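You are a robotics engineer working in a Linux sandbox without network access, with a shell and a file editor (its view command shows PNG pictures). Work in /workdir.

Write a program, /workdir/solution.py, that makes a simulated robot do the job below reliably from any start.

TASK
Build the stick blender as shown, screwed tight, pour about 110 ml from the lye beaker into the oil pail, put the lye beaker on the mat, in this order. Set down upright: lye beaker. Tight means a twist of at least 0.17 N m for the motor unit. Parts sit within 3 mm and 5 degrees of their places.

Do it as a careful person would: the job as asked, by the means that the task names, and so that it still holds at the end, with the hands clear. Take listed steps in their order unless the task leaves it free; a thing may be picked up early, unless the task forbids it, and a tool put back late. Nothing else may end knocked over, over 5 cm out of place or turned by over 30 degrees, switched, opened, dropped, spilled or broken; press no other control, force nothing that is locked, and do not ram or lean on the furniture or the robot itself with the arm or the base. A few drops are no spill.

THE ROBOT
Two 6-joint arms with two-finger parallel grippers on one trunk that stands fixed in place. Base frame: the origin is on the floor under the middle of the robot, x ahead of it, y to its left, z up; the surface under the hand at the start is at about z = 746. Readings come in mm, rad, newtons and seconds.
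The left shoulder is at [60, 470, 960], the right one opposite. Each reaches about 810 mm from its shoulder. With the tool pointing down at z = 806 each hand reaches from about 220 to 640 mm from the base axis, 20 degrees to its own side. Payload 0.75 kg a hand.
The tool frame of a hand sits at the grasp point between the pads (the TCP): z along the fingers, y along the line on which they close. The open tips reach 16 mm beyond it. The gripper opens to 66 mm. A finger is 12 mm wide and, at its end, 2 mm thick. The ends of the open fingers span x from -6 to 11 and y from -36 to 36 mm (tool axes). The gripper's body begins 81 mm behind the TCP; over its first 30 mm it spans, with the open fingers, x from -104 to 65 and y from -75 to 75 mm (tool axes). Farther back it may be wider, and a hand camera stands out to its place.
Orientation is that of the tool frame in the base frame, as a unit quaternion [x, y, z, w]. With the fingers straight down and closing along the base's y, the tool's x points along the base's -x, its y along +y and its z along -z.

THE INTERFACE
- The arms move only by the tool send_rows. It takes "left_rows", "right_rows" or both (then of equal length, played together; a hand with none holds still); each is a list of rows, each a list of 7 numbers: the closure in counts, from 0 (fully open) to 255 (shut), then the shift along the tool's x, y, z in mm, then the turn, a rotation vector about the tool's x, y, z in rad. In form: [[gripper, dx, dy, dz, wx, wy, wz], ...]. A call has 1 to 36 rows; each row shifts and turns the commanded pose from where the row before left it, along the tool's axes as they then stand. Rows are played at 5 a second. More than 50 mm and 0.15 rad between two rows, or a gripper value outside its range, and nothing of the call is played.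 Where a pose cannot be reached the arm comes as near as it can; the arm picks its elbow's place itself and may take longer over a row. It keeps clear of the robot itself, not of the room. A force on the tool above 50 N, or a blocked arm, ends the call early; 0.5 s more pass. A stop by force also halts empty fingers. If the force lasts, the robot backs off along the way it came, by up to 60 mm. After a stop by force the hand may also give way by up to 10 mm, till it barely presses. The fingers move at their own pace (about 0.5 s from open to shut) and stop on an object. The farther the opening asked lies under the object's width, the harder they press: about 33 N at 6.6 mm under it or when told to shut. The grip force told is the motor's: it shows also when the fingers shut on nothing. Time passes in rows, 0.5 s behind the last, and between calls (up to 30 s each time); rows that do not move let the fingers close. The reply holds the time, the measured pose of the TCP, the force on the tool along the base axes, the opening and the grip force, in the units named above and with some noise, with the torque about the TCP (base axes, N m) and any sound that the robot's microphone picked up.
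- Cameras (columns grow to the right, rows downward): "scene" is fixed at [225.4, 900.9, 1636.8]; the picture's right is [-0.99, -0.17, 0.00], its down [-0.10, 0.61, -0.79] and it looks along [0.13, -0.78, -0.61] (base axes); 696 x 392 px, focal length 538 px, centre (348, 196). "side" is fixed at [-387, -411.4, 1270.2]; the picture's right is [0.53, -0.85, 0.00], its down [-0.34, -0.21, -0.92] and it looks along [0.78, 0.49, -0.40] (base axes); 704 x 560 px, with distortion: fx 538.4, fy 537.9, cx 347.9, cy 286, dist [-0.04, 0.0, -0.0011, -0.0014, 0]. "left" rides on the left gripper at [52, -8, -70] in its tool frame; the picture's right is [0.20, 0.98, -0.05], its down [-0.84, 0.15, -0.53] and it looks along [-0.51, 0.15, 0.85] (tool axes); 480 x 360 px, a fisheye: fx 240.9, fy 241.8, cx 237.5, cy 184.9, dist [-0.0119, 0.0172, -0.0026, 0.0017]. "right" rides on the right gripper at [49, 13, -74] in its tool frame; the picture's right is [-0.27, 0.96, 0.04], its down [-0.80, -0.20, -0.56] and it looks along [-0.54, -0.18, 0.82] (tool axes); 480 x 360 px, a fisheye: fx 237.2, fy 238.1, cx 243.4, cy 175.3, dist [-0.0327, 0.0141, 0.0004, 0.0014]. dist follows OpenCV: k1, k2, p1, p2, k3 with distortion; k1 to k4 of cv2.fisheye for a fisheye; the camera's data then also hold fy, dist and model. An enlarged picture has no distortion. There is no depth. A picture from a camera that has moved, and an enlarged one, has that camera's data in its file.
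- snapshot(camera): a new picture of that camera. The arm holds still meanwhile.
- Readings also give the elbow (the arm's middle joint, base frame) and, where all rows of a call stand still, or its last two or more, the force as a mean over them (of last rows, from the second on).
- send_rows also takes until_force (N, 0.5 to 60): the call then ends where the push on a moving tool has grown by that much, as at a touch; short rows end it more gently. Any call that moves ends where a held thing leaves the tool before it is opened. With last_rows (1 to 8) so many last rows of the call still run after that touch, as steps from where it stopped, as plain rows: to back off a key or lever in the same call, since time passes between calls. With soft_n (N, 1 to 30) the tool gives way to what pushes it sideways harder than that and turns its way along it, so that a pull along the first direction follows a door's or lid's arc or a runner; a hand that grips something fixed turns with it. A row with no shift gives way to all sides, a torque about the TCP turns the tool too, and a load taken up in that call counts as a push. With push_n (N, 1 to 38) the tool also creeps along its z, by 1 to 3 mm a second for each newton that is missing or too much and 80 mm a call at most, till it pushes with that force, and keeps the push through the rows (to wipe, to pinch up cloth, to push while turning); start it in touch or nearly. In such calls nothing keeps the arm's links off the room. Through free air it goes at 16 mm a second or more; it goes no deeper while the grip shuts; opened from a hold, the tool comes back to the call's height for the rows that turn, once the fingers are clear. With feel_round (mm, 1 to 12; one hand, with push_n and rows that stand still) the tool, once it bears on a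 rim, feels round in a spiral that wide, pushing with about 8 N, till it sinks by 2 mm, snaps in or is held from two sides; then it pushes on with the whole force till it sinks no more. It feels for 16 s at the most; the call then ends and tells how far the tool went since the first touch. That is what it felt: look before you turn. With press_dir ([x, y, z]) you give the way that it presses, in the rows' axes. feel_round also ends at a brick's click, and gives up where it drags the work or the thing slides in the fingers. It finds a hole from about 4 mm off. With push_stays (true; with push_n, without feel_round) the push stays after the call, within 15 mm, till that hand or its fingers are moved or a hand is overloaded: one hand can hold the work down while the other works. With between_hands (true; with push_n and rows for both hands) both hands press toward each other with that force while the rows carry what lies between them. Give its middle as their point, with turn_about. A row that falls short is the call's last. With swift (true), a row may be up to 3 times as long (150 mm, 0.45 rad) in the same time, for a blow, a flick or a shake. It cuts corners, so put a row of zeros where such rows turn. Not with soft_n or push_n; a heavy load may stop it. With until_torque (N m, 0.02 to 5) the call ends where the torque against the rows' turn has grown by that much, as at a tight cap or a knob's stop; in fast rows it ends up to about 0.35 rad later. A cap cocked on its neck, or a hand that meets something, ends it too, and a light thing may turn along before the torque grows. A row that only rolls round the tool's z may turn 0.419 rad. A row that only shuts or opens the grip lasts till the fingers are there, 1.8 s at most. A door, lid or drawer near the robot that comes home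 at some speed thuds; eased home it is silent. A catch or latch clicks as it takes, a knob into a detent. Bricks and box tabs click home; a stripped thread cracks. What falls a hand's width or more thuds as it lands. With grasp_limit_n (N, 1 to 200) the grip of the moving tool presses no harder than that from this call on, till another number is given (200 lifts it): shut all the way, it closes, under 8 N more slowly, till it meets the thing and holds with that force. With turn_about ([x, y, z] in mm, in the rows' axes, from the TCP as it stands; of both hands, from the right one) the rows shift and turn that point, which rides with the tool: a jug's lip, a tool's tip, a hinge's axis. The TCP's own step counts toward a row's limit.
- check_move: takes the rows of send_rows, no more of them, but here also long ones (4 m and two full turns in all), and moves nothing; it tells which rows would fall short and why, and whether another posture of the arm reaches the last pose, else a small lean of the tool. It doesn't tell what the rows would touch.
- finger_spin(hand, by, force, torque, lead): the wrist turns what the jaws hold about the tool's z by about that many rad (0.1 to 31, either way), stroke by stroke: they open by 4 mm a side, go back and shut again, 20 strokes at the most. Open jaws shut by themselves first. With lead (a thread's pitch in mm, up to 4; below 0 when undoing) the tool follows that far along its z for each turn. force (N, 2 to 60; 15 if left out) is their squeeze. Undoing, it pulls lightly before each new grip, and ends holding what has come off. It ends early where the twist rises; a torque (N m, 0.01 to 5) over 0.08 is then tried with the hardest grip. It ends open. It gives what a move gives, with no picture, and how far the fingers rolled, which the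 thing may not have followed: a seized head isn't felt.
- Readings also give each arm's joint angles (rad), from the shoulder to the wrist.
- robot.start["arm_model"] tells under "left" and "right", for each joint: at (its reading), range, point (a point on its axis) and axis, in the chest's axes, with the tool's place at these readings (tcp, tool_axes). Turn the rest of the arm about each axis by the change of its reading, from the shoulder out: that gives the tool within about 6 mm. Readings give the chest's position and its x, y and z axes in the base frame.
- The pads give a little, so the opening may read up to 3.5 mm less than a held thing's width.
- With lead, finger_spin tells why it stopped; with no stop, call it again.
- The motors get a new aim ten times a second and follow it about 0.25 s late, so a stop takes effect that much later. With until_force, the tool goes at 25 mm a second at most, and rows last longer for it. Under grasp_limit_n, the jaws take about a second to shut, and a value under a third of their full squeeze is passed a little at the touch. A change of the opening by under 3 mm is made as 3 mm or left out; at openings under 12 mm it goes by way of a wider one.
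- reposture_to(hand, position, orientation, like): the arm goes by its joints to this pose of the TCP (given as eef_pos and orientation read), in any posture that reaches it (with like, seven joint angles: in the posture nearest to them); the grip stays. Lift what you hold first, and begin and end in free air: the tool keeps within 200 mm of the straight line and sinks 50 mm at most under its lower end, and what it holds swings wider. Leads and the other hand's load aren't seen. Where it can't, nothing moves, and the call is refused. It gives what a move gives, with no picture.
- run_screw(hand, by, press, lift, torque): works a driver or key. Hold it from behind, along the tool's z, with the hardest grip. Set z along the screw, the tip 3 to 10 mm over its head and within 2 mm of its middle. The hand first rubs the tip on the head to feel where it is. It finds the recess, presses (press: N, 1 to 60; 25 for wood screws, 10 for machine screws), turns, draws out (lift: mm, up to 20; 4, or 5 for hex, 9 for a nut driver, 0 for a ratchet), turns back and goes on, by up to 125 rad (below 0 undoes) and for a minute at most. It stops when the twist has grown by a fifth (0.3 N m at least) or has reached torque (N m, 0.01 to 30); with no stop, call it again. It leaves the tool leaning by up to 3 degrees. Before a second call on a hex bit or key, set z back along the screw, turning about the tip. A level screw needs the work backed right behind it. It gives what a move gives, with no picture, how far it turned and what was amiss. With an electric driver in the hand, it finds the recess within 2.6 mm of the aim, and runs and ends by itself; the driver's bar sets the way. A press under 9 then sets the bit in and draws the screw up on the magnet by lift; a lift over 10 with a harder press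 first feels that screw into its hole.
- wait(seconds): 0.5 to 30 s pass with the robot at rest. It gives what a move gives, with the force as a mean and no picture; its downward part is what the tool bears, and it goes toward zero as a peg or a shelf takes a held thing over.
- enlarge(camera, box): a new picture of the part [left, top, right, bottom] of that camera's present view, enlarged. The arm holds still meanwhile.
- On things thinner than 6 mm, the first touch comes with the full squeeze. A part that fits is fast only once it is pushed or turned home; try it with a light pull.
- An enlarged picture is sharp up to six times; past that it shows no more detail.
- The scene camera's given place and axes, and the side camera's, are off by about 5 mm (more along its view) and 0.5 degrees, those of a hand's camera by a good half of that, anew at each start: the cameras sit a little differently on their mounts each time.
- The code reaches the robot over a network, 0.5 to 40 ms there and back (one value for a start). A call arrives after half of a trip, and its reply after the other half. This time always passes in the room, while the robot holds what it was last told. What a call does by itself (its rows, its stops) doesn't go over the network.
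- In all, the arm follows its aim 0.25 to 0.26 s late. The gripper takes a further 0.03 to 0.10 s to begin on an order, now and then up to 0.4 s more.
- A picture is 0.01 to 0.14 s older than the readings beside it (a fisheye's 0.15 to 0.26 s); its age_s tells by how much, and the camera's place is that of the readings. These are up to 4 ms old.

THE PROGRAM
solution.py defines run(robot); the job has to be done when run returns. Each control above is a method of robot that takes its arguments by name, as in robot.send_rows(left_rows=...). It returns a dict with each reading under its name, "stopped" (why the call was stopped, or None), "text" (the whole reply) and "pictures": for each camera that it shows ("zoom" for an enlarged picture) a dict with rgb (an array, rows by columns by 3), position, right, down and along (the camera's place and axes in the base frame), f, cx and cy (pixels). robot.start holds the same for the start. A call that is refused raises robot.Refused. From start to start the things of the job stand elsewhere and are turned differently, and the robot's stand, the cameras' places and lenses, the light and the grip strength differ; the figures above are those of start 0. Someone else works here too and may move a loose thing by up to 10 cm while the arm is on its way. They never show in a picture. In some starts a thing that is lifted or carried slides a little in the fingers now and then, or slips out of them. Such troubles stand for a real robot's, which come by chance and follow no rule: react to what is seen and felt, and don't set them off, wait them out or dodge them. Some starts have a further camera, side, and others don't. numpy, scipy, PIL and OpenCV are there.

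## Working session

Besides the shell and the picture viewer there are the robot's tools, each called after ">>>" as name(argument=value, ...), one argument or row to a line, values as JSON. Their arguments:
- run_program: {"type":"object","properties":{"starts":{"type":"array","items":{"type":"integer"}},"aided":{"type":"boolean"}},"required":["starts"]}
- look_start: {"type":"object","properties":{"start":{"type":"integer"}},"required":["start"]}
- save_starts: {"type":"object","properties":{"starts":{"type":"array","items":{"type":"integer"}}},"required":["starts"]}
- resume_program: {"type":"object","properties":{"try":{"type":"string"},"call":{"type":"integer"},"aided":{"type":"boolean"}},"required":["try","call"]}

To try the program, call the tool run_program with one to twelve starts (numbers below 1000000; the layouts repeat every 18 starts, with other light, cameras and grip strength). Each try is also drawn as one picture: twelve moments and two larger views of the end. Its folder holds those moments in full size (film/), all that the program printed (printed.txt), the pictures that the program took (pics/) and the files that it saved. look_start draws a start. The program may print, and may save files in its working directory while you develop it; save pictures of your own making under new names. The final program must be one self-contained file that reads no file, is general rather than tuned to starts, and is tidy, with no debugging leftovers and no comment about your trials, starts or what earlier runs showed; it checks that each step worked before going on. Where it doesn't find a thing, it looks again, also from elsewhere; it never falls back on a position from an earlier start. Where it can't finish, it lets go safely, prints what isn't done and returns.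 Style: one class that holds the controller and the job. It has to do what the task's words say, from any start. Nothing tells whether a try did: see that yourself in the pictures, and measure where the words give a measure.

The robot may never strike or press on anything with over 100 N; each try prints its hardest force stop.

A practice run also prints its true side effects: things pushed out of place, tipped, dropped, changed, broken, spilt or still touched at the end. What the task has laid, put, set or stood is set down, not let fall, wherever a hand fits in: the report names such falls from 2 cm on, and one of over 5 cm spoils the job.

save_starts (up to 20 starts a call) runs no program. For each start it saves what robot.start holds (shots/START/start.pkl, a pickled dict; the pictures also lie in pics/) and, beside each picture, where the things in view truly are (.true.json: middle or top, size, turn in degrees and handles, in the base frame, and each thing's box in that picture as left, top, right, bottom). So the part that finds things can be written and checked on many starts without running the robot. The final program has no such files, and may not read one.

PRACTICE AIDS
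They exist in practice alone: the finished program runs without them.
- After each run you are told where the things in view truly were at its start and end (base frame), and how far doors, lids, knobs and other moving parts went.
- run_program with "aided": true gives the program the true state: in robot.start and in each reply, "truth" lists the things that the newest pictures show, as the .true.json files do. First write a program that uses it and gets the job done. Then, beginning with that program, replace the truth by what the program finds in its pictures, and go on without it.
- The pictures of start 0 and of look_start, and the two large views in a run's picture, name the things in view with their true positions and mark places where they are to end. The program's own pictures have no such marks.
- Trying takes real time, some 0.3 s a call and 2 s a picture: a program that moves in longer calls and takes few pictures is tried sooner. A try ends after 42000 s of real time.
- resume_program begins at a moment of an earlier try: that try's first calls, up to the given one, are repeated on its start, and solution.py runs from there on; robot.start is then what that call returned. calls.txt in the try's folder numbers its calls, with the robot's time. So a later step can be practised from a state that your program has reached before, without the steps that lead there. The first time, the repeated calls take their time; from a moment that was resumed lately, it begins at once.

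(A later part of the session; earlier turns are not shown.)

```bash
cd /workdir/src && cat p3_ctl.py
```

```text
# ----------------------------------------------------------------------------------------- the job

TABLE_HEIGHT = 746.0  # roughly, in the base frame
WORK_AREA = np.array([[200.0, -520.0], [700.0, 620.0]])  # two corners
LEAFLET_AREA = np.array([[560.0, -200.0], [800.0, 480.0]])
SURVEY_SPOTS = np.array([[430, -260, 30], [330, 60, 30], [540, 60, 30], [330, 380, 30], [540, 380, 30]], float)
SURVEY_FLOOR = 255.0  # the arms stay above this till they know what stands on the table
GAZE = 0.25  # a hand's camera sees past the fingers at this angle to them
CRUISE_HEIGHT = 185.0  # above every loose thing
TRAVEL_ROOM = 25.0
JOINT_LEVERS = np.array([450, 450, 380, 150, 200, 80])  # about how far the hand moves, per rad
SLACK = np.array([0.3] * 3 + [7e-4] * 3)  # how far a calibrated camera may still be off in one picture
CELL = 8  # pixels
KIT = ("jig", "rod", "shaft", "coupling", "motor", "battery")
APPROACH, LIFT, HOVER = 65.0, 45.0, 16.0
NO_FORCE = np.zeros(3)
STROKE = 9  # the longest stroke in screwing, in steps of SPINS
SPINS = np.radians(np.arange(0, 360, 10))

# How each thing is handled; heights are those of a kit of scale 1.
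#   grip, width: where on its axis the pads take it, and how thick it is there
#   pitches: the angles between the fingers and its cross-section that serve, the best first
#   onto, entry, seat: what it goes onto, and the heights of its foot where it meets that and where it sits
#   rests: how far above its seat it stops before it is clicked or screwed home
HANDLING = {
    "rod": Record(grip=115, width=8, weight=0.5, pitches=(0.9, 0.7, 1.1, 0.5, 0.3, 0.1),
                  onto="jig", entry=28, seat=24, rests=0),
    "shaft": Record(grip=68, width=25, weight=0.8, pitches=(0.6, 0.75, 0.45, 0.3, 0.15),
                    onto="rod", entry=170, seat=16, rests=0),
    "coupling": Record(grip=13.5, width=19, weight=0.1, pitches=(1.1, 0.9, 1.3, 1.5, 0.75, 0.65),
                       onto="rod", entry=170, seat=161, rests=7),
    "motor": Record(grip=69, width=54, weight=3.5, pitches=(0.35, 0.2, 0.5, 0.65, 0.05, 0.8, -0.1),
                    onto="shaft", entry=181, seat=144, rests=4),
    "battery": Record(grip=31, width=54, weight=1.2, pitches=(0.6, 0.45, 0.8, 1.0, 1.2, 1.4),
                      onto="motor", entry=269, seat=260, rests=3),
    "beaker": Record(grip=57, width=54, weight=1.6, pitches=(0.45, 0.3, 0.6, 0.8, 1.0)),
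}
PARKED = np.array([0.0, -0.45, 1.75, 0.0, 1.3, 0.0])


def stroke_lengths(costs, q):
    """For each spin, through how many of the next clockwise ones the hand can go on with ease."""
    eased = costs < 1.5
    linked = eased & np.roll(eased, 1) & (abs(q - np.roll(q, 1, 0)).max(1) < 0.5)
    return np.cumprod([np.roll(linked, steps) for steps in range(STROKE)], axis=0).sum(0)


class BlenderJob:
    """The controller of both arms and all cameras, and the job that they do."""

    def __init__(self, robot):
        self.robot = robot
        self.random = np.random.default_rng(0)
        self.table = unknown([10], TABLE_HEIGHT)
        self.kit_scale = unknown([0.06], 1.0)
        self.floor = SURVEY_FLOOR
        self.things = {}
        self.heard = ""
        self.at_rest = False
        self.arms = {}
        for hand in SHOULDERS:
            q = read_joints(robot.start, hand)
            self.arms[hand] = Record(
                name=hand, q=q, aim=q, aim_known=False, way=np.ones(6), bias=np.zeros((2, 6)),
                closure=0.0, gap=robot.start[hand + "_finger_gap"], twist=0.0, load=0.0, held=None, sweep=[],
                offsets=unknown(np.radians([1.2, 0.5, 0.7, 3, 2, 2])), base=unknown([6, 6, 3]),
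                sag=unknown([0, 5e-4, 1e-3, 2e-3, 2e-3, 0], np.array([0, 0, 1.7e-3, 3e-3, 1e-3, 0])))
        self.cameras = {}
        for name, picture in robot.start["pictures"].items():
            arm = self.arms.get(name)
            self.cameras[name] = Record(
                name=name, arm=arm, mount=self.mount_of(arm, picture), fisheye=picture.get("model") == "fisheye",
                focal=picture["f"], centre=np.array([picture["cx"], picture["cy"]]),
                size=np.array(picture["rgb"].shape[1::-1]),
                error=unknown([3] * 3 + [0.005] * 3 if arm else [7] * 3 + [0.009] * 3))

    # ------------------------------------------------------------------------- where everything is

    def frames(self, arm, q):
        """Where an arm's links truly are when its joints read q."""
        true = q + arm.offsets.value + arm.sag.value * weight_torques(q, arm.load)
        return shift(SHOULDERS[arm.name] + arm.base.value - UP * self.table.value) @ link_frames(true)

    def tool(self, arm, q=None):
        return self.frames(arm, arm.q if q is None else q)[..., 5, :, :]

    def joints(self, arm, tool, bend):
        """What the joints read when the tool truly has this pose."""
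        true = joints_for(shift(UP * self.table.value - SHOULDERS[arm.name] - arm.base.value) @ tool, bend)
        return true - arm.offsets.value - arm.sag.value * weight_torques(true, arm.load)

    def other(self, arm):
        return next(other for other in self.arms.values() if other is not arm)

    def posture(self):
        return {hand: Record(q=arm.q, gap=arm.gap) for hand, arm in self.arms.items()}

    @staticmethod
    def mount_of(arm, picture):
        """A camera's given pose, on its hand or in the base frame."""
        carrier = shift(SHOULDERS[arm.name]) @ tool_frame(arm.q) if arm else IDENTITY
        return inv(carrier) @ picture_pose(picture)

    def camera_pose(self, camera, mount, posture):
        carrier = self.tool(camera.arm, posture[camera.name].q) if camera.arm else shift(-UP * self.table.value)
        return carrier @ mount @ step_pose(camera.error.value)

    def look_pose(self, look):
        return self.camera_pose(look.camera, look.mount, look.posture) @ inv(step_pose(look.slack))

    def pose(self, thing):
        """A thing's frame: the origin at the middle of its foot, z along its axis."""
        carrier = self.tool(thing.holder) if thing.holder else IDENTITY
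        return carrier @ thing.pose @ step_pose(thing.nudge.value)

    def shape_frame(self, thing, pose=None):
        return (self.pose(thing) if pose is None else pose) @ np.diag([thing.scale.value[0]] * 3 + [1])

    def point_of(self, thing, height):
        """A point on a thing's axis; the height is that of its unscaled shape."""
        return apply(self.shape_frame(thing), UP[None] * height)[0]

    def middle(self, thing):
        return self.point_of(thing, thing.form.height / 2)

    def balls(self, arm, q, gap):
        frames = self.frames(arm, q)[..., BODY.link, :3, :]
        centres = BODY.centre + np.outer(BODY.jaw, [0, gap / 2, 0])
        return np.einsum("...nij,nj->...ni", frames[..., :3], centres) + frames[..., 3]

    def bulk(self, arm, q, gap=None, cargo=None):
        """The balls of an arm and its cargo (a thing and its pose in the tool frame) at a list of postures."""
        centres, radii = self.balls(arm, q, arm.gap if gap is None else gap), BODY.radius
        if cargo or arm.held:
            thing, hold = cargo or (arm.held, arm.held.pose)
            ends = min(thing.form.radius, thing.form.height / 2)
            axis = np.outer(np.linspace(ends, thing.form.height - ends, 5), UP)
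            centres = np.concatenate([centres, apply(self.shape_frame(thing, self.tool(arm, q) @ hold), axis)], 1)
            radii = np.append(radii, [1.1 * thing.form.radius * thing.scale.value] * 5)
        return centres, radii

    def room(self, arm, q, gap=None, touching=(), cargo=None):
        """How much room an arm has beyond the safety margins, at each of a list of postures.

        The fingers and the cargo may meet the things named in touching.
        """
        centres, radii = self.bulk(arm, q, gap, cargo)
        tips = np.append(BODY.jaw != 0, np.ones(len(radii) - len(BODY.jaw), bool))
        trunk = np.count_nonzero(BODY.link <= 1)
        hand = slice(np.count_nonzero(BODY.link < 5), None)
        limits = [balls_apart(centres[:, hand], radii[hand], centres[:, :trunk], radii[:trunk]) - 10,
                  5 * ((centres[..., Z] - radii)[:, trunk:len(BODY.jaw)].min(1) - self.floor - 2.5)]
        centres, radii, tips = centres[:, trunk:], radii[trunk:], tips[trunk:]
        low, high = PLATFORM - UP * self.table.value
        limits.append((norm(centres - np.clip(centres, low, high), axis=-1) - radii).min(1) - 8)
        other = self.other(arm)
        others, other_radii = self.bulk(other, np.array([other.q, *other.sweep]))
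        limits += [balls_apart(centres, radii, balls, other_radii) - 12 for balls in others]
        for thing in self.things.values():
            if thing is not (cargo[0] if cargo else arm.held):
                points = apply(inv(self.shape_frame(thing)), centres)
                distances = distance_to(thing.form, points) * thing.scale.value - radii
                limits.append(distances[:, ~(tips & (thing.name in touching))].min(1) - 6)
        return np.minimum.reduce(limits)

    # ------------------------------------------------------------------------------ moving the arms

    def call(self, control, **arguments):
        reply = getattr(self.robot, control)(**arguments)
        for hand, arm in self.arms.items():
            if hand + "_eef_pos" in reply:
                arm.q, arm.gap = read_joints(reply, hand), reply[hand + "_finger_gap"]
                arm.twist = reply[hand + "_ft_torque"][Z]
        self.heard += " ".join(line for line in reply["text"].splitlines() if "heard" in line)
        return reply

    def pause(self, seconds=0.5):
        self.call("wait", seconds=seconds)
        self.at_rest = True

    def play(self, arm, aims, **options):
        """Sends the rows that take an arm's commanded joints straight from one aim to the next."""
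        path = [arm.aim]
        for aim in aims:
            frames = tool_frame(np.linspace(path[-1], aim, 9))
            steps = 8 * step_between(frames[:-1], frames[1:])
            count = int(max(norm(steps[:, :3], axis=1).max() / 42, norm(steps[:, 3:], axis=1).max() / 0.125)) + 1
            path.extend(np.linspace(path[-1], aim, count + 1)[1:])
        frames = tool_frame(np.array(path))
        rows = [[float(arm.closure), *step] for step in step_between(frames[:-1], frames[1:]).tolist()]
        arm.aim, self.at_rest = path[-1], False
        for first in range(0, len(rows), 36):
            reply = self.call("send_rows", **{arm.name + "_rows": rows[first:first + 36]}, **options)
            if reply["stopped"] or "short by" in reply["text"]:
                arm.aim_known = False
            if reply["stopped"]:
                arm.aim = arm.q
                raise RuntimeError(f"the {arm.name} arm was stopped: {reply['stopped']}")

    @staticmethod
    def lead(arm, q, way):
        """How far the aim has to be ahead of joints that are to come to rest at q, moving that way."""
        weight = weight_torques(q, arm.load)
        return way * (FRICTION + LOADED_FRICTION * abs(weight)) - SOFTNESS * weight + np.where(way > 0, *arm.bias)

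    def follow(self, arm, path, force=None):
        """Moves along a path of joints: in free air, learning from the miss, or else bearing with a force."""
        q, aims = arm.q, []
        for target in path:
            bearing = 0 if force is None else SOFTNESS * torques(link_frames(target), force)
            moves = abs(target - q) > 6e-4
            way = np.where(moves, np.sign(target - q), arm.way)
            if not aims and (way != arm.way).any():  # joints that turn back first take up their play
                aims.append(np.where(way != arm.way, q + self.lead(arm, q, way) - 0.002 * way + bearing, arm.aim))
            aims.append(target + self.lead(arm, target, way) + bearing)
            q, arm.way = np.where(moves, target, q), way
        self.play(arm, aims + aims[-1:])
        if arm.q[4] * arm.aim[4] < 0:
            arm.aim = joints_for(tool_frame(arm.aim), np.sign(arm.q[4]))
        elif force is None and arm.aim_known:
            arm.bias[(arm.way < 0).astype(int), range(6)] += 0.45 * np.clip(path[-1] - arm.q, -0.015, 0.015)
        elif force is None:
            arm.aim, arm.aim_known = arm.q + self.lead(arm, arm.q, arm.way), True

    def path_through(self, arm, tools):
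        path = self.joints(arm, tools, np.sign(arm.q[4]))
        if not ((path > JOINT_LOW - 0.1) & (path < JOINT_HIGH + 0.1)).all():
            raise RuntimeError(f"the {arm.name} arm cannot follow its path")
        return path

    def line(self, arm, goal, force=None, stride=15.0):
        """Moves the tool straight to a pose, slowing down toward it."""
        start = self.tool(arm)
        step = step_between(start, goal)
        length = max(norm(step[:3]), 200 * norm(step[3:]), 1e-6)
        left = [0.0]
        while left[0] + min(stride, 2 + left[0]) < length:
            left.insert(0, left[0] + min(stride, 2 + left[0]))
        self.follow(arm, self.path_through(arm, poses_between(start, goal, 1 - np.array(left) / length)), force)

    def settle(self, arm, goal, point=PAD, within=0.5):
        """Moves the tool to a pose and corrects it till a point of the tool frame is where it should be."""
        for attempt in range(12):
            step = step_between(goal @ shift(point), self.tool(arm) @ shift(point))
            miss = goal[:3, :3] @ step[:3]
            if norm(miss[:2]) < within * (1 + attempt / 12) and abs(miss[Z]) < 1.5 and norm(step[3:]) < 0.015:
                return
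            if attempt >= 4 and norm(miss) > 5:
                raise RuntimeError(f"something holds the {arm.name} arm back")
            self.line(arm, goal)

    def route(self, arm, goal):
        """Postures between which straight joint moves lead to the goal with room to spare."""
        ends = np.array([arm.q, goal])
        ends_room = self.room(arm, ends)

        def is_clear(postures):
            away = norm((postures[:, None] - ends) * JOINT_LEVERS, axis=-1)
            return self.room(arm, postures) > np.minimum(TRAVEL_ROOM, (ends_room - 4 + 0.12 * away).min(1))

        for count in (60, 300):
            nodes = arm.q + self.random.random((count, 1)) * (goal - arm.q) + self.random.random((count, 1)) * (
                self.random.normal([0, -0.4, -0.1, 0, 0, 0], [0.5, 0.4, 0.4, 0.7, 0.7, 0.5], (count, 6)))
            nodes = nodes[strain(nodes) < np.inf]
            nodes = np.vstack([ends, nodes[is_clear(nodes)]])
            change = nodes[:, None] - nodes
            costs = norm(change * JOINT_LEVERS, axis=-1) + 80
            costs[(np.outer(nodes[:, 4], nodes[:, 4]) < 0) & (abs(change[..., 3]) > 1.5 * abs(change[..., 4]))] = np.inf
            checked = set()
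            while True:
                total, towards = dijkstra(costs, indices=1, return_predecessors=True)
                if total[0] == np.inf:
                    break
                chain = [0]
                while chain[-1] != 1:
                    chain.append(towards[chain[-1]])
                for a, b in zip(chain, chain[1:]):
                    if (a, b) not in checked and not is_clear(np.linspace(nodes[a], nodes[b], int(costs[a, b] / 14))).all():
                        costs[a, b] = costs[b, a] = np.inf
                        break
                    checked.add((a, b))
                else:
                    return nodes[chain[1:]]
        raise RuntimeError(f"the {arm.name} arm finds no free way")

    def go(self, arm, goal):
        for _ in range(4):
            if abs(arm.q - goal).max() < 0.04:
                return
            for posture in self.route(arm, goal):
                self.follow(arm, [posture + 0.04 * unit(arm.q - posture), posture])
                if arm.q[4] * posture[4] < 0:
                    break
        raise RuntimeError(f"the {arm.name} arm does not get where it is sent")

    def raised(self, arm, q):
        """A posture with the shoulder lifted till the hand is at cruising height, or as far as there is room."""
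        postures = q - np.outer(np.arange(0, max(q[1] - JOINT_LOW[1], 0.01), 0.05), np.arange(6) == 1)
        centres, radii = self.bulk(arm, postures)
        low = (centres[..., Z] - radii)[:, np.count_nonzero(BODY.link <= 1):].min(1) < CRUISE_HEIGHT
        room = self.room(arm, postures)
        return postures[np.append(low[:-1] & (room[1:] > min(room[0], TRAVEL_ROOM) - 2), False).argmin()]

    def travel(self, arm, goal):
        """Goes to a posture by way of cruising height."""
        if abs(arm.q - goal).max() > 0.25:
            self.go(arm, self.raised(arm, arm.q))
            self.go(arm, self.raised(arm, goal))
        self.go(arm, goal)

    def park(self, arm):
        self.travel(arm, PARKED)

    def rate_paths(self, arm, tools, bends=(1, -1), **conditions):
        """For each of a list of tool paths its cost (infinite if it cannot be followed) and its joints."""
        q = np.array([self.joints(arm, tools, bend) for bend in bends])
        costs = np.where(abs(np.diff(q, axis=2)).max((2, 3)) < 0.9, strain(q).mean(2), np.inf)
        able = costs < np.inf
        if able.any():
            room = self.room(arm, q[able].reshape(-1, 6), **conditions).reshape(able.sum(), -1).min(1)
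            costs[able] += np.where(room > 0, 8 / (8 + abs(room)), np.inf)
        return costs.min(0), q[costs.argmin(0), np.arange(len(tools))]

    def set_gap(self, arm, gap, **options):
        arm.closure = float(np.clip(255 * (1 - gap / OPENING), 0, 255))
        self.play(arm, [arm.aim], **options)
```

```bash
cd /workdir/src && cat p4_see.py
```

```text
    # --------------------------------------------------------------------------------------- seeing

    def look(self, camera, target, width):
        """An enlarged picture of a place, as a list that is empty if the camera does not point there."""
        posture = self.posture()
        seen = apply(inv(self.camera_pose(camera, camera.mount, posture)), target[None])[0]
        angle = np.arctan2(norm(seen[:2]), seen[Z])
        pixel = camera.centre + camera.focal * unit(seen[:2]) * (angle if camera.fisheye else np.tan(angle))
        if angle > 0.95 or (pixel < 0).any() or (pixel > camera.size).any():
            return []
        half = np.clip(camera.focal * np.arctan(width / 2 / norm(seen)), camera.size[1] / 12, camera.size[0] / 4)
        pixel = np.clip(pixel, half + 1, camera.size - half - 1)
        if not self.at_rest:
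            self.pause()
        box = [*(pixel - half).tolist(), *(pixel + half).tolist()]
        picture = self.call("enlarge", camera=camera.name, box=box)["pictures"]["zoom"]
        look = develop(picture)
        look.camera, look.mount, look.posture = camera, self.mount_of(camera.arm, picture), self.posture()
        look.slack = np.zeros(6)
        return [look]

    def vantages(self, arm, target, distances, pitches):
        """Free postures from which a hand's camera faces a target, and the camera's places in them."""
        azimuth, pitch, roll, distance = self.random.uniform(*zip((-np.pi, np.pi), pitches, (-1.2, 1.2), distances), (4000, 4)).T
        gaze = shift(target) @ heading(azimuth, pitch, roll) @ shift(np.outer(-distance, UP))
        tools = gaze @ turn(Y, GAZE) @ shift(-place(self.cameras[arm.name].mount))
        q = self.joints(arm, tools, 1)
        easy = np.flatnonzero(strain(q) < 0.5)[:600]
        free = easy[self.room(arm, q[easy]) > TRAVEL_ROOM] if len(easy) else easy
        return q[free], place(gaze)[free]

    def glance(self, target, width, arms):
        """Pictures of a place from the fixed cameras and those of the given arms."""
        cameras = [camera for camera in self.cameras.values() if not camera.arm or any(camera.arm is arm for arm in arms)]
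        return [look for camera in cameras for look in self.look(camera, target, width)]

    def watch(self, arm, points, pitches):
        """Brings a hand's camera to where it sees the points past the other arm, and from another side than that."""
        other, target = self.other(arm), points.mean(0)
        postures, eyes = self.vantages(arm, target, (190, 480), pitches)
        if len(postures):
            posture = {other.name: Record(q=[other.q, *other.sweep][-1], gap=other.gap)}
            aside = abs(np.cross(unit((eyes - target) * [1, 1, 0]), unit(self.tool(other)[:3, Z] * [1, 1, 0]))[:, Z])
            merits = aside - norm(eyes - target, axis=1) / 400 - strain(postures) - 0.15 * norm(postures - arm.q, axis=1)
            shortlist = np.argsort(-merits)[:80]
            best = max(shortlist, key=lambda i: merits[i] - 3 * self.hidden(points, eyes[i], posture).mean())
            self.travel(arm, postures[best])

    def tour(self, arms):
        """Pictures of the whole work area from all cameras, the hands' from postures that differ widely."""
        looks = []
        for arm in arms:
            self.park(arm)
        for camera in self.cameras.values():
            if not camera.arm:
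                looks += [look for spot in SURVEY_SPOTS for look in self.look(camera, spot, 330)]
        for arm in arms:
            postures, _ = self.vantages(arm, np.array([430, 40 + SHOULDERS[arm.name][Y] / 8, 0]), (380, 560), (0.65, 1.4))
            stations = [postures[0]]
            while len(stations) < 6:
                apart = norm((postures[:, None] - stations) / postures.std(0), axis=-1)
                stations.append(postures[apart.min(1).argmax()])
            while stations:
                self.travel(arm, stations.pop(norm((stations - arm.q) * JOINT_LEVERS, axis=1).argmin()))
                looks += [look for spot in SURVEY_SPOTS for look in self.look(self.cameras[arm.name], spot, 380)]
            self.park(arm)
        return looks

    def hidden(self, points, eye, posture, besides=None):
        """Which of the points the robot or a thing hides from the eye."""
        hidden = np.zeros(len(points), bool)
        for hand, arm in posture.items():
            hidden |= behind_balls(points, eye, self.balls(self.arms[hand], arm.q, arm.gap), BODY.radius)
        rise = (PLATFORM[1, Z] - self.table.value - points[:, Z]) / (eye[Z] - points[:, Z])
        hidden |= (rise > 0) & (rise < 1) & (points[:, X] + rise * (eye[X] - points[:, X]) < PLATFORM[1, X])
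        for thing in self.things.values():
            if thing is besides or thing.name == "beaker":
                continue
            inside = apply(inv(self.shape_frame(thing)), np.vstack([points, eye]))
            middle, rays = UP * thing.form.height / 2 - inside[-1], unit(inside[:-1] - inside[-1])
            near = np.flatnonzero(middle @ middle - (rays @ middle) ** 2 < (thing.form.radius + 3) ** 2 + thing.form.height ** 2 / 4)
            if len(near):
                hidden[near] |= hides(thing.form, inside[near], inside[-1], swell=2)
        return hidden

    def sight(self, look, thing):
        """The edge points of a thing that a picture should show, or None."""
        camera, frame = self.look_pose(look), self.shape_frame(thing)
        seen = inv(camera) @ frame
        extent = max(thing.form.radius, thing.form.height / 2)
        middle = apply(seen, UP[None] * thing.form.height / 2)[0]
        if middle[Z] < 5 or (abs(project(look, middle) - look.size / 2) > look.size / 2 + 1.5 * extent * look.focal / middle[Z]).any():
            return None
        points, directions = outline(thing.form, place(inv(seen)), np.sqrt(extent) / 2)
        shown = in_frame(look, project(look, apply(seen, points)))
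        shown[shown] = ~self.hidden(apply(frame, points[shown]), place(camera), look.posture, besides=thing)
        return Record(look=look, thing=thing, points=points[shown], directions=directions[shown]) if shown.sum() > 5 else None

    def fit(self, looks, things, reaches, shared=(), slack=SLACK):
        """Adjusts the things' poses, and the shared unknowns, till their outlines lie on the pictures' edges.

        Each round looks for edges within one of the reaches (mm). Gives each thing's share of edges found.
        """
        sights = [(i, k, sight) for i, look in enumerate(looks) for k, thing in enumerate(things)
                  for sight in [self.sight(look, thing)] if sight]
        slots = [(numbers, i) for numbers in [*shared, *(thing.nudge for thing in things)] for i in np.flatnonzero(numbers.spread)]
        spread = np.array([numbers.spread[i] for numbers, i in slots])
        count = len(slots)

        def state():
            cameras = inv(np.array([self.look_pose(look) for look in looks]))
            return cameras[:, None] @ np.array([self.shape_frame(thing) for thing in things])

        seen, rates, found = state(), [], np.zeros((len(things), 2))
        for (numbers, i), change in zip(slots, spread * 1e-4):
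            numbers.value[i] += change
            motion = (state() @ inv(seen) - IDENTITY) / change
            rates.append(motion[..., [X, Y, Z, Z, X, Y], [3, 3, 3, Y, Z, X]])  # as a shift and a turn
            numbers.value[i] -= change
        rates = np.stack(rates, -1)
        for reach in reaches:
            slacks = np.array([look.slack for look in looks])
            trust = 1 / (1 + ((slacks / slack) ** 2).sum(1, keepdims=True) / 20)
            prior = np.append(spread ** -2, trust / slack ** 2)
            normal = np.diag(prior)
            pull = -prior * np.append([numbers.value[i] - numbers.expected[i] for numbers, i in slots], slacks)
            found[:] = 0
            for i, k, sight in sights:
                jacobian, offsets, weights, agreement = edge_equations(sight, seen[i, k], reach)
                chain = np.hstack([rates[i, k], np.eye(6)])
                columns = np.append(np.arange(count), count + 6 * i + np.arange(6))
                normal[np.ix_(columns, columns)] += chain.T @ (jacobian.T * weights @ jacobian) @ chain
                pull[columns] += (weights * offsets) @ jacobian @ chain
                found[k] += agreement.sum(), len(agreement)
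            change = np.linalg.solve(normal, pull)
            for (numbers, i), amount in zip(slots, change):
                numbers.value[i] += amount
            for look, amount in zip(looks, change[count:].reshape(-1, 6)):
                look.slack = look.slack + amount
            seen = state()
        return found[:, 0] / (found[:, 1] + 10)

    def open_cells(self, look, besides):
        """A coarse map of the parts of a picture that neither the robot nor a known thing takes up."""
        camera = self.look_pose(look)
        rows, columns = (np.arange(CELL / 2, extent + CELL, CELL) for extent in look.size[::-1])
        pixels = np.column_stack(grid(rows, columns)[::-1])
        rays = np.column_stack([(pixels - look.centre) / look.focal, np.ones(len(pixels))]) @ camera[:3, :3].T
        ends = place(camera) + rays * (camera[Z, 3] / np.maximum(-rays[:, Z:], 0.05))
        return ~self.hidden(ends, place(camera), look.posture, besides).reshape(len(rows), len(columns))

    def views(self, looks, thing):
        return [(look, inv(self.look_pose(look)), self.open_cells(look, thing)) for look in looks]

    def support(self, thing, views, pose, offsets, blur, unseen=0.0):
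        """How well the pictures' edges bear out a thing at a pose, for each of a list of shifts of that pose.

        Where little of the thing would show, the result tends to the value of unseen.
        """
        frame, doubt = self.shape_frame(thing, pose), 0.2 + 0.03 * len(views)
        total, weight = np.zeros((2, len(offsets)))
        extent = max(thing.form.radius, thing.form.height / 2)
        for look, into, cells in views:
            seen = into @ frame
            middle = apply(seen, UP[None] * thing.form.height / 2)[0]
            span = (extent + abs(offsets).max()) * look.focal / max(middle[Z], 1)
            if middle[Z] < 30 or (abs(project(look, middle) - look.size / 2) > look.size / 2 + span).any():
                continue
            points, directions = outline(thing.form, place(inv(seen)), extent / 7 + 3)
            points = apply(seen, points)
            normals = edge_normals(look, points, directions @ seen[:3, :3].T)
            pixels = project(look, points + (offsets @ into[:3, :3].T)[:, None])
            shown = in_frame(look, pixels)
            cell = (pixels * shown[..., None] / CELL).astype(int)
            shown &= cells[cell[..., 1], cell[..., 0]]
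            total += (edge_support(look, pixels, normals, blur * look.focal / middle[Z]) * shown).mean(1)
            weight += shown.mean(1)
        return (total + unseen * doubt) / (weight + doubt)

    def search(self, thing, looks, stances, area, heights=(0.0,)):
        """The likeliest pose of a thing in an area, and its support.

        A stance is a pose at the origin with the range of turns about the vertical that look different.
        """
        views = self.views(looks, thing)
        extent = max(thing.form.radius, thing.form.height / 2)
        stride = 4 + extent / 9
        tile = np.column_stack(grid(*[(np.arange(12) - 5.5) * stride] * 2, heights))
        tiles = [np.mean(ends) + 12 * stride * (np.arange(count) - (count - 1) / 2)
                 for ends, count in zip(area.T, np.ceil(np.ptp(area, axis=0) / (12 * stride)))]
        some_views = [views[i] for i in self.random.permutation(len(views))[:28]]
        candidates = []
        for stance, (first, last) in stances:
            for yaw, x, y in zip(*grid(np.arange(first, last + 1e-3, 2 * stride / extent), *tiles)):
                scores = self.support(thing, some_views, shift([x, y, 0]) @ turn(Z, yaw) @ stance, tile, stride / 2)
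                candidates.append((scores.max(), tile[scores.argmax()] + [x, y, 0], yaw, stance, last > first))
        for keep in (8, 3):
            stride /= 2.5
            ticks = np.arange(-3, 4) * stride
            tile = np.column_stack(grid(ticks, ticks, ticks[1:-1] * 1.5 if len(heights) > 1 else 0))
            best, candidates = sorted(candidates, key=lambda candidate: -candidate[0])[:keep], []
            for _, spot, yaw, stance, turns in best:
                for yaw in yaw + (ticks[2:-2] * 1.7 / extent if turns else ticks[3:4]):
                    scores = self.support(thing, views, shift(spot) @ turn(Z, yaw) @ stance, tile, stride / 2)
                    candidates.append((scores.max(), spot + tile[scores.argmax()], yaw, stance, turns))
        score, spot, yaw, stance, _ = max(candidates, key=lambda candidate: candidate[0])
        return shift(spot) @ turn(Z, yaw) @ stance, score

    def new_thing(self, name):
        scale = self.kit_scale if name in KIT else unknown([0.05 if name == "leaflet" else 0], 1.0)
        return Record(name=name, form=SHAPES[name], scale=scale, holder=None, loose=name not in ("jig", "leaflet"), clarity=0.4)

    @staticmethod
    def put(thing, pose, spread, holder=None):
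        """Notes where a thing is, and how freely a fit may shift and turn it along its own axes."""
        thing.pose, thing.nudge, thing.holder = pose, unknown(spread), holder

    def find(self, thing, looks, area):
        """Searches an area of the table for a thing and, if it is there, notes its pose."""
        standing = (IDENTITY, (0, 0 if thing.form.slab is None else np.pi / 2))
        size = np.array([-thing.form.height / 2, 0, thing.form.radius]) * thing.scale.value
        lying = (shift(size) @ turn(Y, np.pi / 2), (0, np.pi))
        stances = {"leaflet": [(LEAFLET_STANCE, (-0.5, 0.5))], "motor": [standing, lying]}.get(thing.name, [standing])
        pose, score = self.search(thing, looks, stances, area)
        if score < 0.5 * thing.clarity:
            return False
        if thing.name == "leaflet":
            self.put(thing, pose, LEANING)
        elif pose[Z, Z] < 0.5:
            self.put(thing, self.dark_end_first(thing, looks, pose), LYING)
        else:
            self.put(thing, pose, STANDING if thing.form.slab is None else SQUARE)
        self.things[thing.name] = thing
        return True

    def dark_end_first(self, thing, looks, pose):
        """The pose of the motor, turned end for end if the dark band of its foot shows at the other end."""
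        frame, contrast = self.shape_frame(thing, pose), 0.0
        for look in looks:
            camera = self.look_pose(look)
            facing = unit(place(inv(frame) @ camera) * [1, 1, 0]) * thing.form.radius
            points = apply(frame, facing + np.outer([7, thing.form.height - 7], UP))
            pixels = project(look, apply(inv(camera), points))
            if in_frame(look, pixels).all() and not self.hidden(points, place(camera), look.posture, thing).any():
                contrast += np.diff(colours_at(look, pixels)[:, 0])[0]
        return pose if contrast >= 0 else pose @ shift(UP * thing.form.height * thing.scale.value) @ turn(X, np.pi)

    def presence(self, thing, looks, unseen=0.0):
        """The support for a thing where it is thought to be, give or take a little."""
        offsets = np.column_stack(grid(*[np.arange(-2.0, 3.0)] * 2, 0))
        return self.support(thing, self.views(looks, thing), self.pose(thing), offsets, 0.8, unseen).max()

    def calibration(self):
        """The unknowns of the robot, the table and the kit."""
        return [self.table, self.kit_scale, *(camera.error for camera in self.cameras.values()),
                *(numbers for arm in self.arms.values() for numbers in (arm.offsets, arm.base, arm.sag))]

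    def align_on_pail(self, looks):
        """Calibrates roughly: the pail is found in each picture by itself, then all are made to agree."""
        pail = self.new_thing("pail")
        finds = [self.search(pail, [look], [(IDENTITY, (0, 0))], WORK_AREA, np.arange(-48, 49, 16)) for look in looks]
        places, scores = np.array([place(pose) for pose, _ in finds]), np.array([score for _, score in finds])
        centre = np.median(places[np.argsort(-scores)[:15]], axis=0) * [1, 1, 0]
        self.put(pail, shift(centre), STANDING)
        chosen = np.flatnonzero((scores > 0.33) & (norm(places - centre, axis=1) < 110))
        for i in chosen:
            looks[i].slack[:3] = (places[i] - centre) @ self.look_pose(looks[i])[:3, :3]
        for looseness in (30, 6, 2):
            self.fit([looks[i] for i in chosen], [pail], [4, 3, 3, 2], self.calibration(), SLACK * looseness)
        for look in looks:
            look.slack = np.zeros(6)
        self.things["pail"] = pail
        return self.fit(looks, [pail], [5, 4, 3, 2, 2], self.calibration(), SLACK * 2)[0]

    def survey(self):
        """Finds all the things and calibrates the arms and cameras on them."""
        looks = self.tour(self.arms.values())
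        self.align_on_pail(looks)
        for attempt in range(3):
            for name in [name for name in SHAPES if name not in self.things]:
                thing = self.new_thing(name)
                if name == "leaflet" and self.find(thing, looks, LEAFLET_AREA):
                    self.fit(looks, [thing], [8, 6, 4, 3, 2], [thing.scale])
                elif name != "leaflet" and self.find(thing, looks, WORK_AREA) and name in ("jig", "shaft", "motor"):
                    self.calibrate(looks, [4, 3, 3, 2, 1.5])
            self.calibrate(looks, [2, 1.5, 1, 1, 0.7, 0.7])
            missing = [name for name in SHAPES if name not in self.things]
            if not missing:
                break
            if attempt == 2:
                raise RuntimeError("not found: " + ", ".join(missing))
            looks = self.tour(self.arms.values())
        for thing in self.things.values():
            thing.clarity = self.presence(thing, looks[::2])
        self.put(self.things["jig"], self.pose(self.things["jig"]), FIXED)
        self.floor = 0.0

    def calibrate(self, looks, reaches):
        self.fit(looks, [thing for thing in self.things.values() if thing.name != "leaflet"], reaches, self.calibration())

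    def find_again(self, arm, thing):
        """Looks for a thing that has gone from its place: first round that place, then all over the table."""
        spot, looks = self.middle(thing) * [1, 1, 0], []
        del self.things[thing.name]
        floor, self.floor = self.floor, thing.form.height * thing.scale.value[0]
        try:
            postures, eyes = self.vantages(arm, spot, (330, 520), (0.7, 1.4))
            visited = [spot + UP * 400]
            for _ in range(min(4, len(postures))):
                best = (norm(eyes[:, None] - visited, axis=-1).min(1) - 60 * norm(postures - arm.q, axis=1)).argmax()
                visited.append(eyes[best])
                self.travel(arm, postures[best])
                looks += self.glance(spot + UP * 40, 380, [arm])
                if len(visited) > 2 and self.find(thing, looks, spot[:2] + [[-130], [130]]):
                    break
            else:
                looks = self.tour([free for free in self.arms.values() if not free.held])
                if not self.find(thing, looks, WORK_AREA):
                    raise RuntimeError(f"the {thing.name} is nowhere to be seen")
        finally:
            self.things[thing.name], self.floor = thing, floor
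        self.fit(looks, [thing], [2, 1.5, 1, 1])

    def still_in_place(self, arm, thing, width):
        """Checks with a free hand that a thing and its loose neighbours have not been moved; finds those that have."""
        looks = self.glance(self.middle(thing), width, [arm])
        near = [other for other in self.things.values()
                if other.loose and not other.holder and norm(self.middle(other) - self.middle(thing)) < 250]
        gone = [other for other in near if self.presence(other, looks, float(other is not thing)) < 0.45 * other.clarity]
        for other in gone:
            self.find_again(arm, other)
        if not gone:
            self.fit(looks, [thing], [2, 1.5, 1, 0.7])
        return not gone

    def find_in_hand(self, thing, looks):
        """Notes how a held thing has slid or swung between the pads."""
        tool, views, pose = self.tool(thing.holder), self.views(looks, thing), self.pose(thing)
        pads = tool @ shift(PAD)
        for stride, swings in ((3.0, 6), (1.0, 3)):
            offsets = np.column_stack(grid(np.arange(-3, 4), 0, np.arange(-swings - 2, swings + 3))) * stride
            candidates = []
            for swing in np.arange(-swings, swings + 1) * stride / 50:
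                swung = pads @ turn(Y, swing) @ inv(pads) @ pose
                scores = self.support(thing, views, swung, offsets @ swung[:3, :3].T, stride / 1.5)
                scores -= 0.001 * norm(offsets, axis=1) + 0.1 * abs(swing)
                candidates.append((scores.max(), swung @ shift(offsets[scores.argmax()])))
            score, pose = max(candidates, key=lambda candidate: candidate[0])
        self.put(thing, inv(tool) @ pose, HELD, thing.holder)
        return score
```

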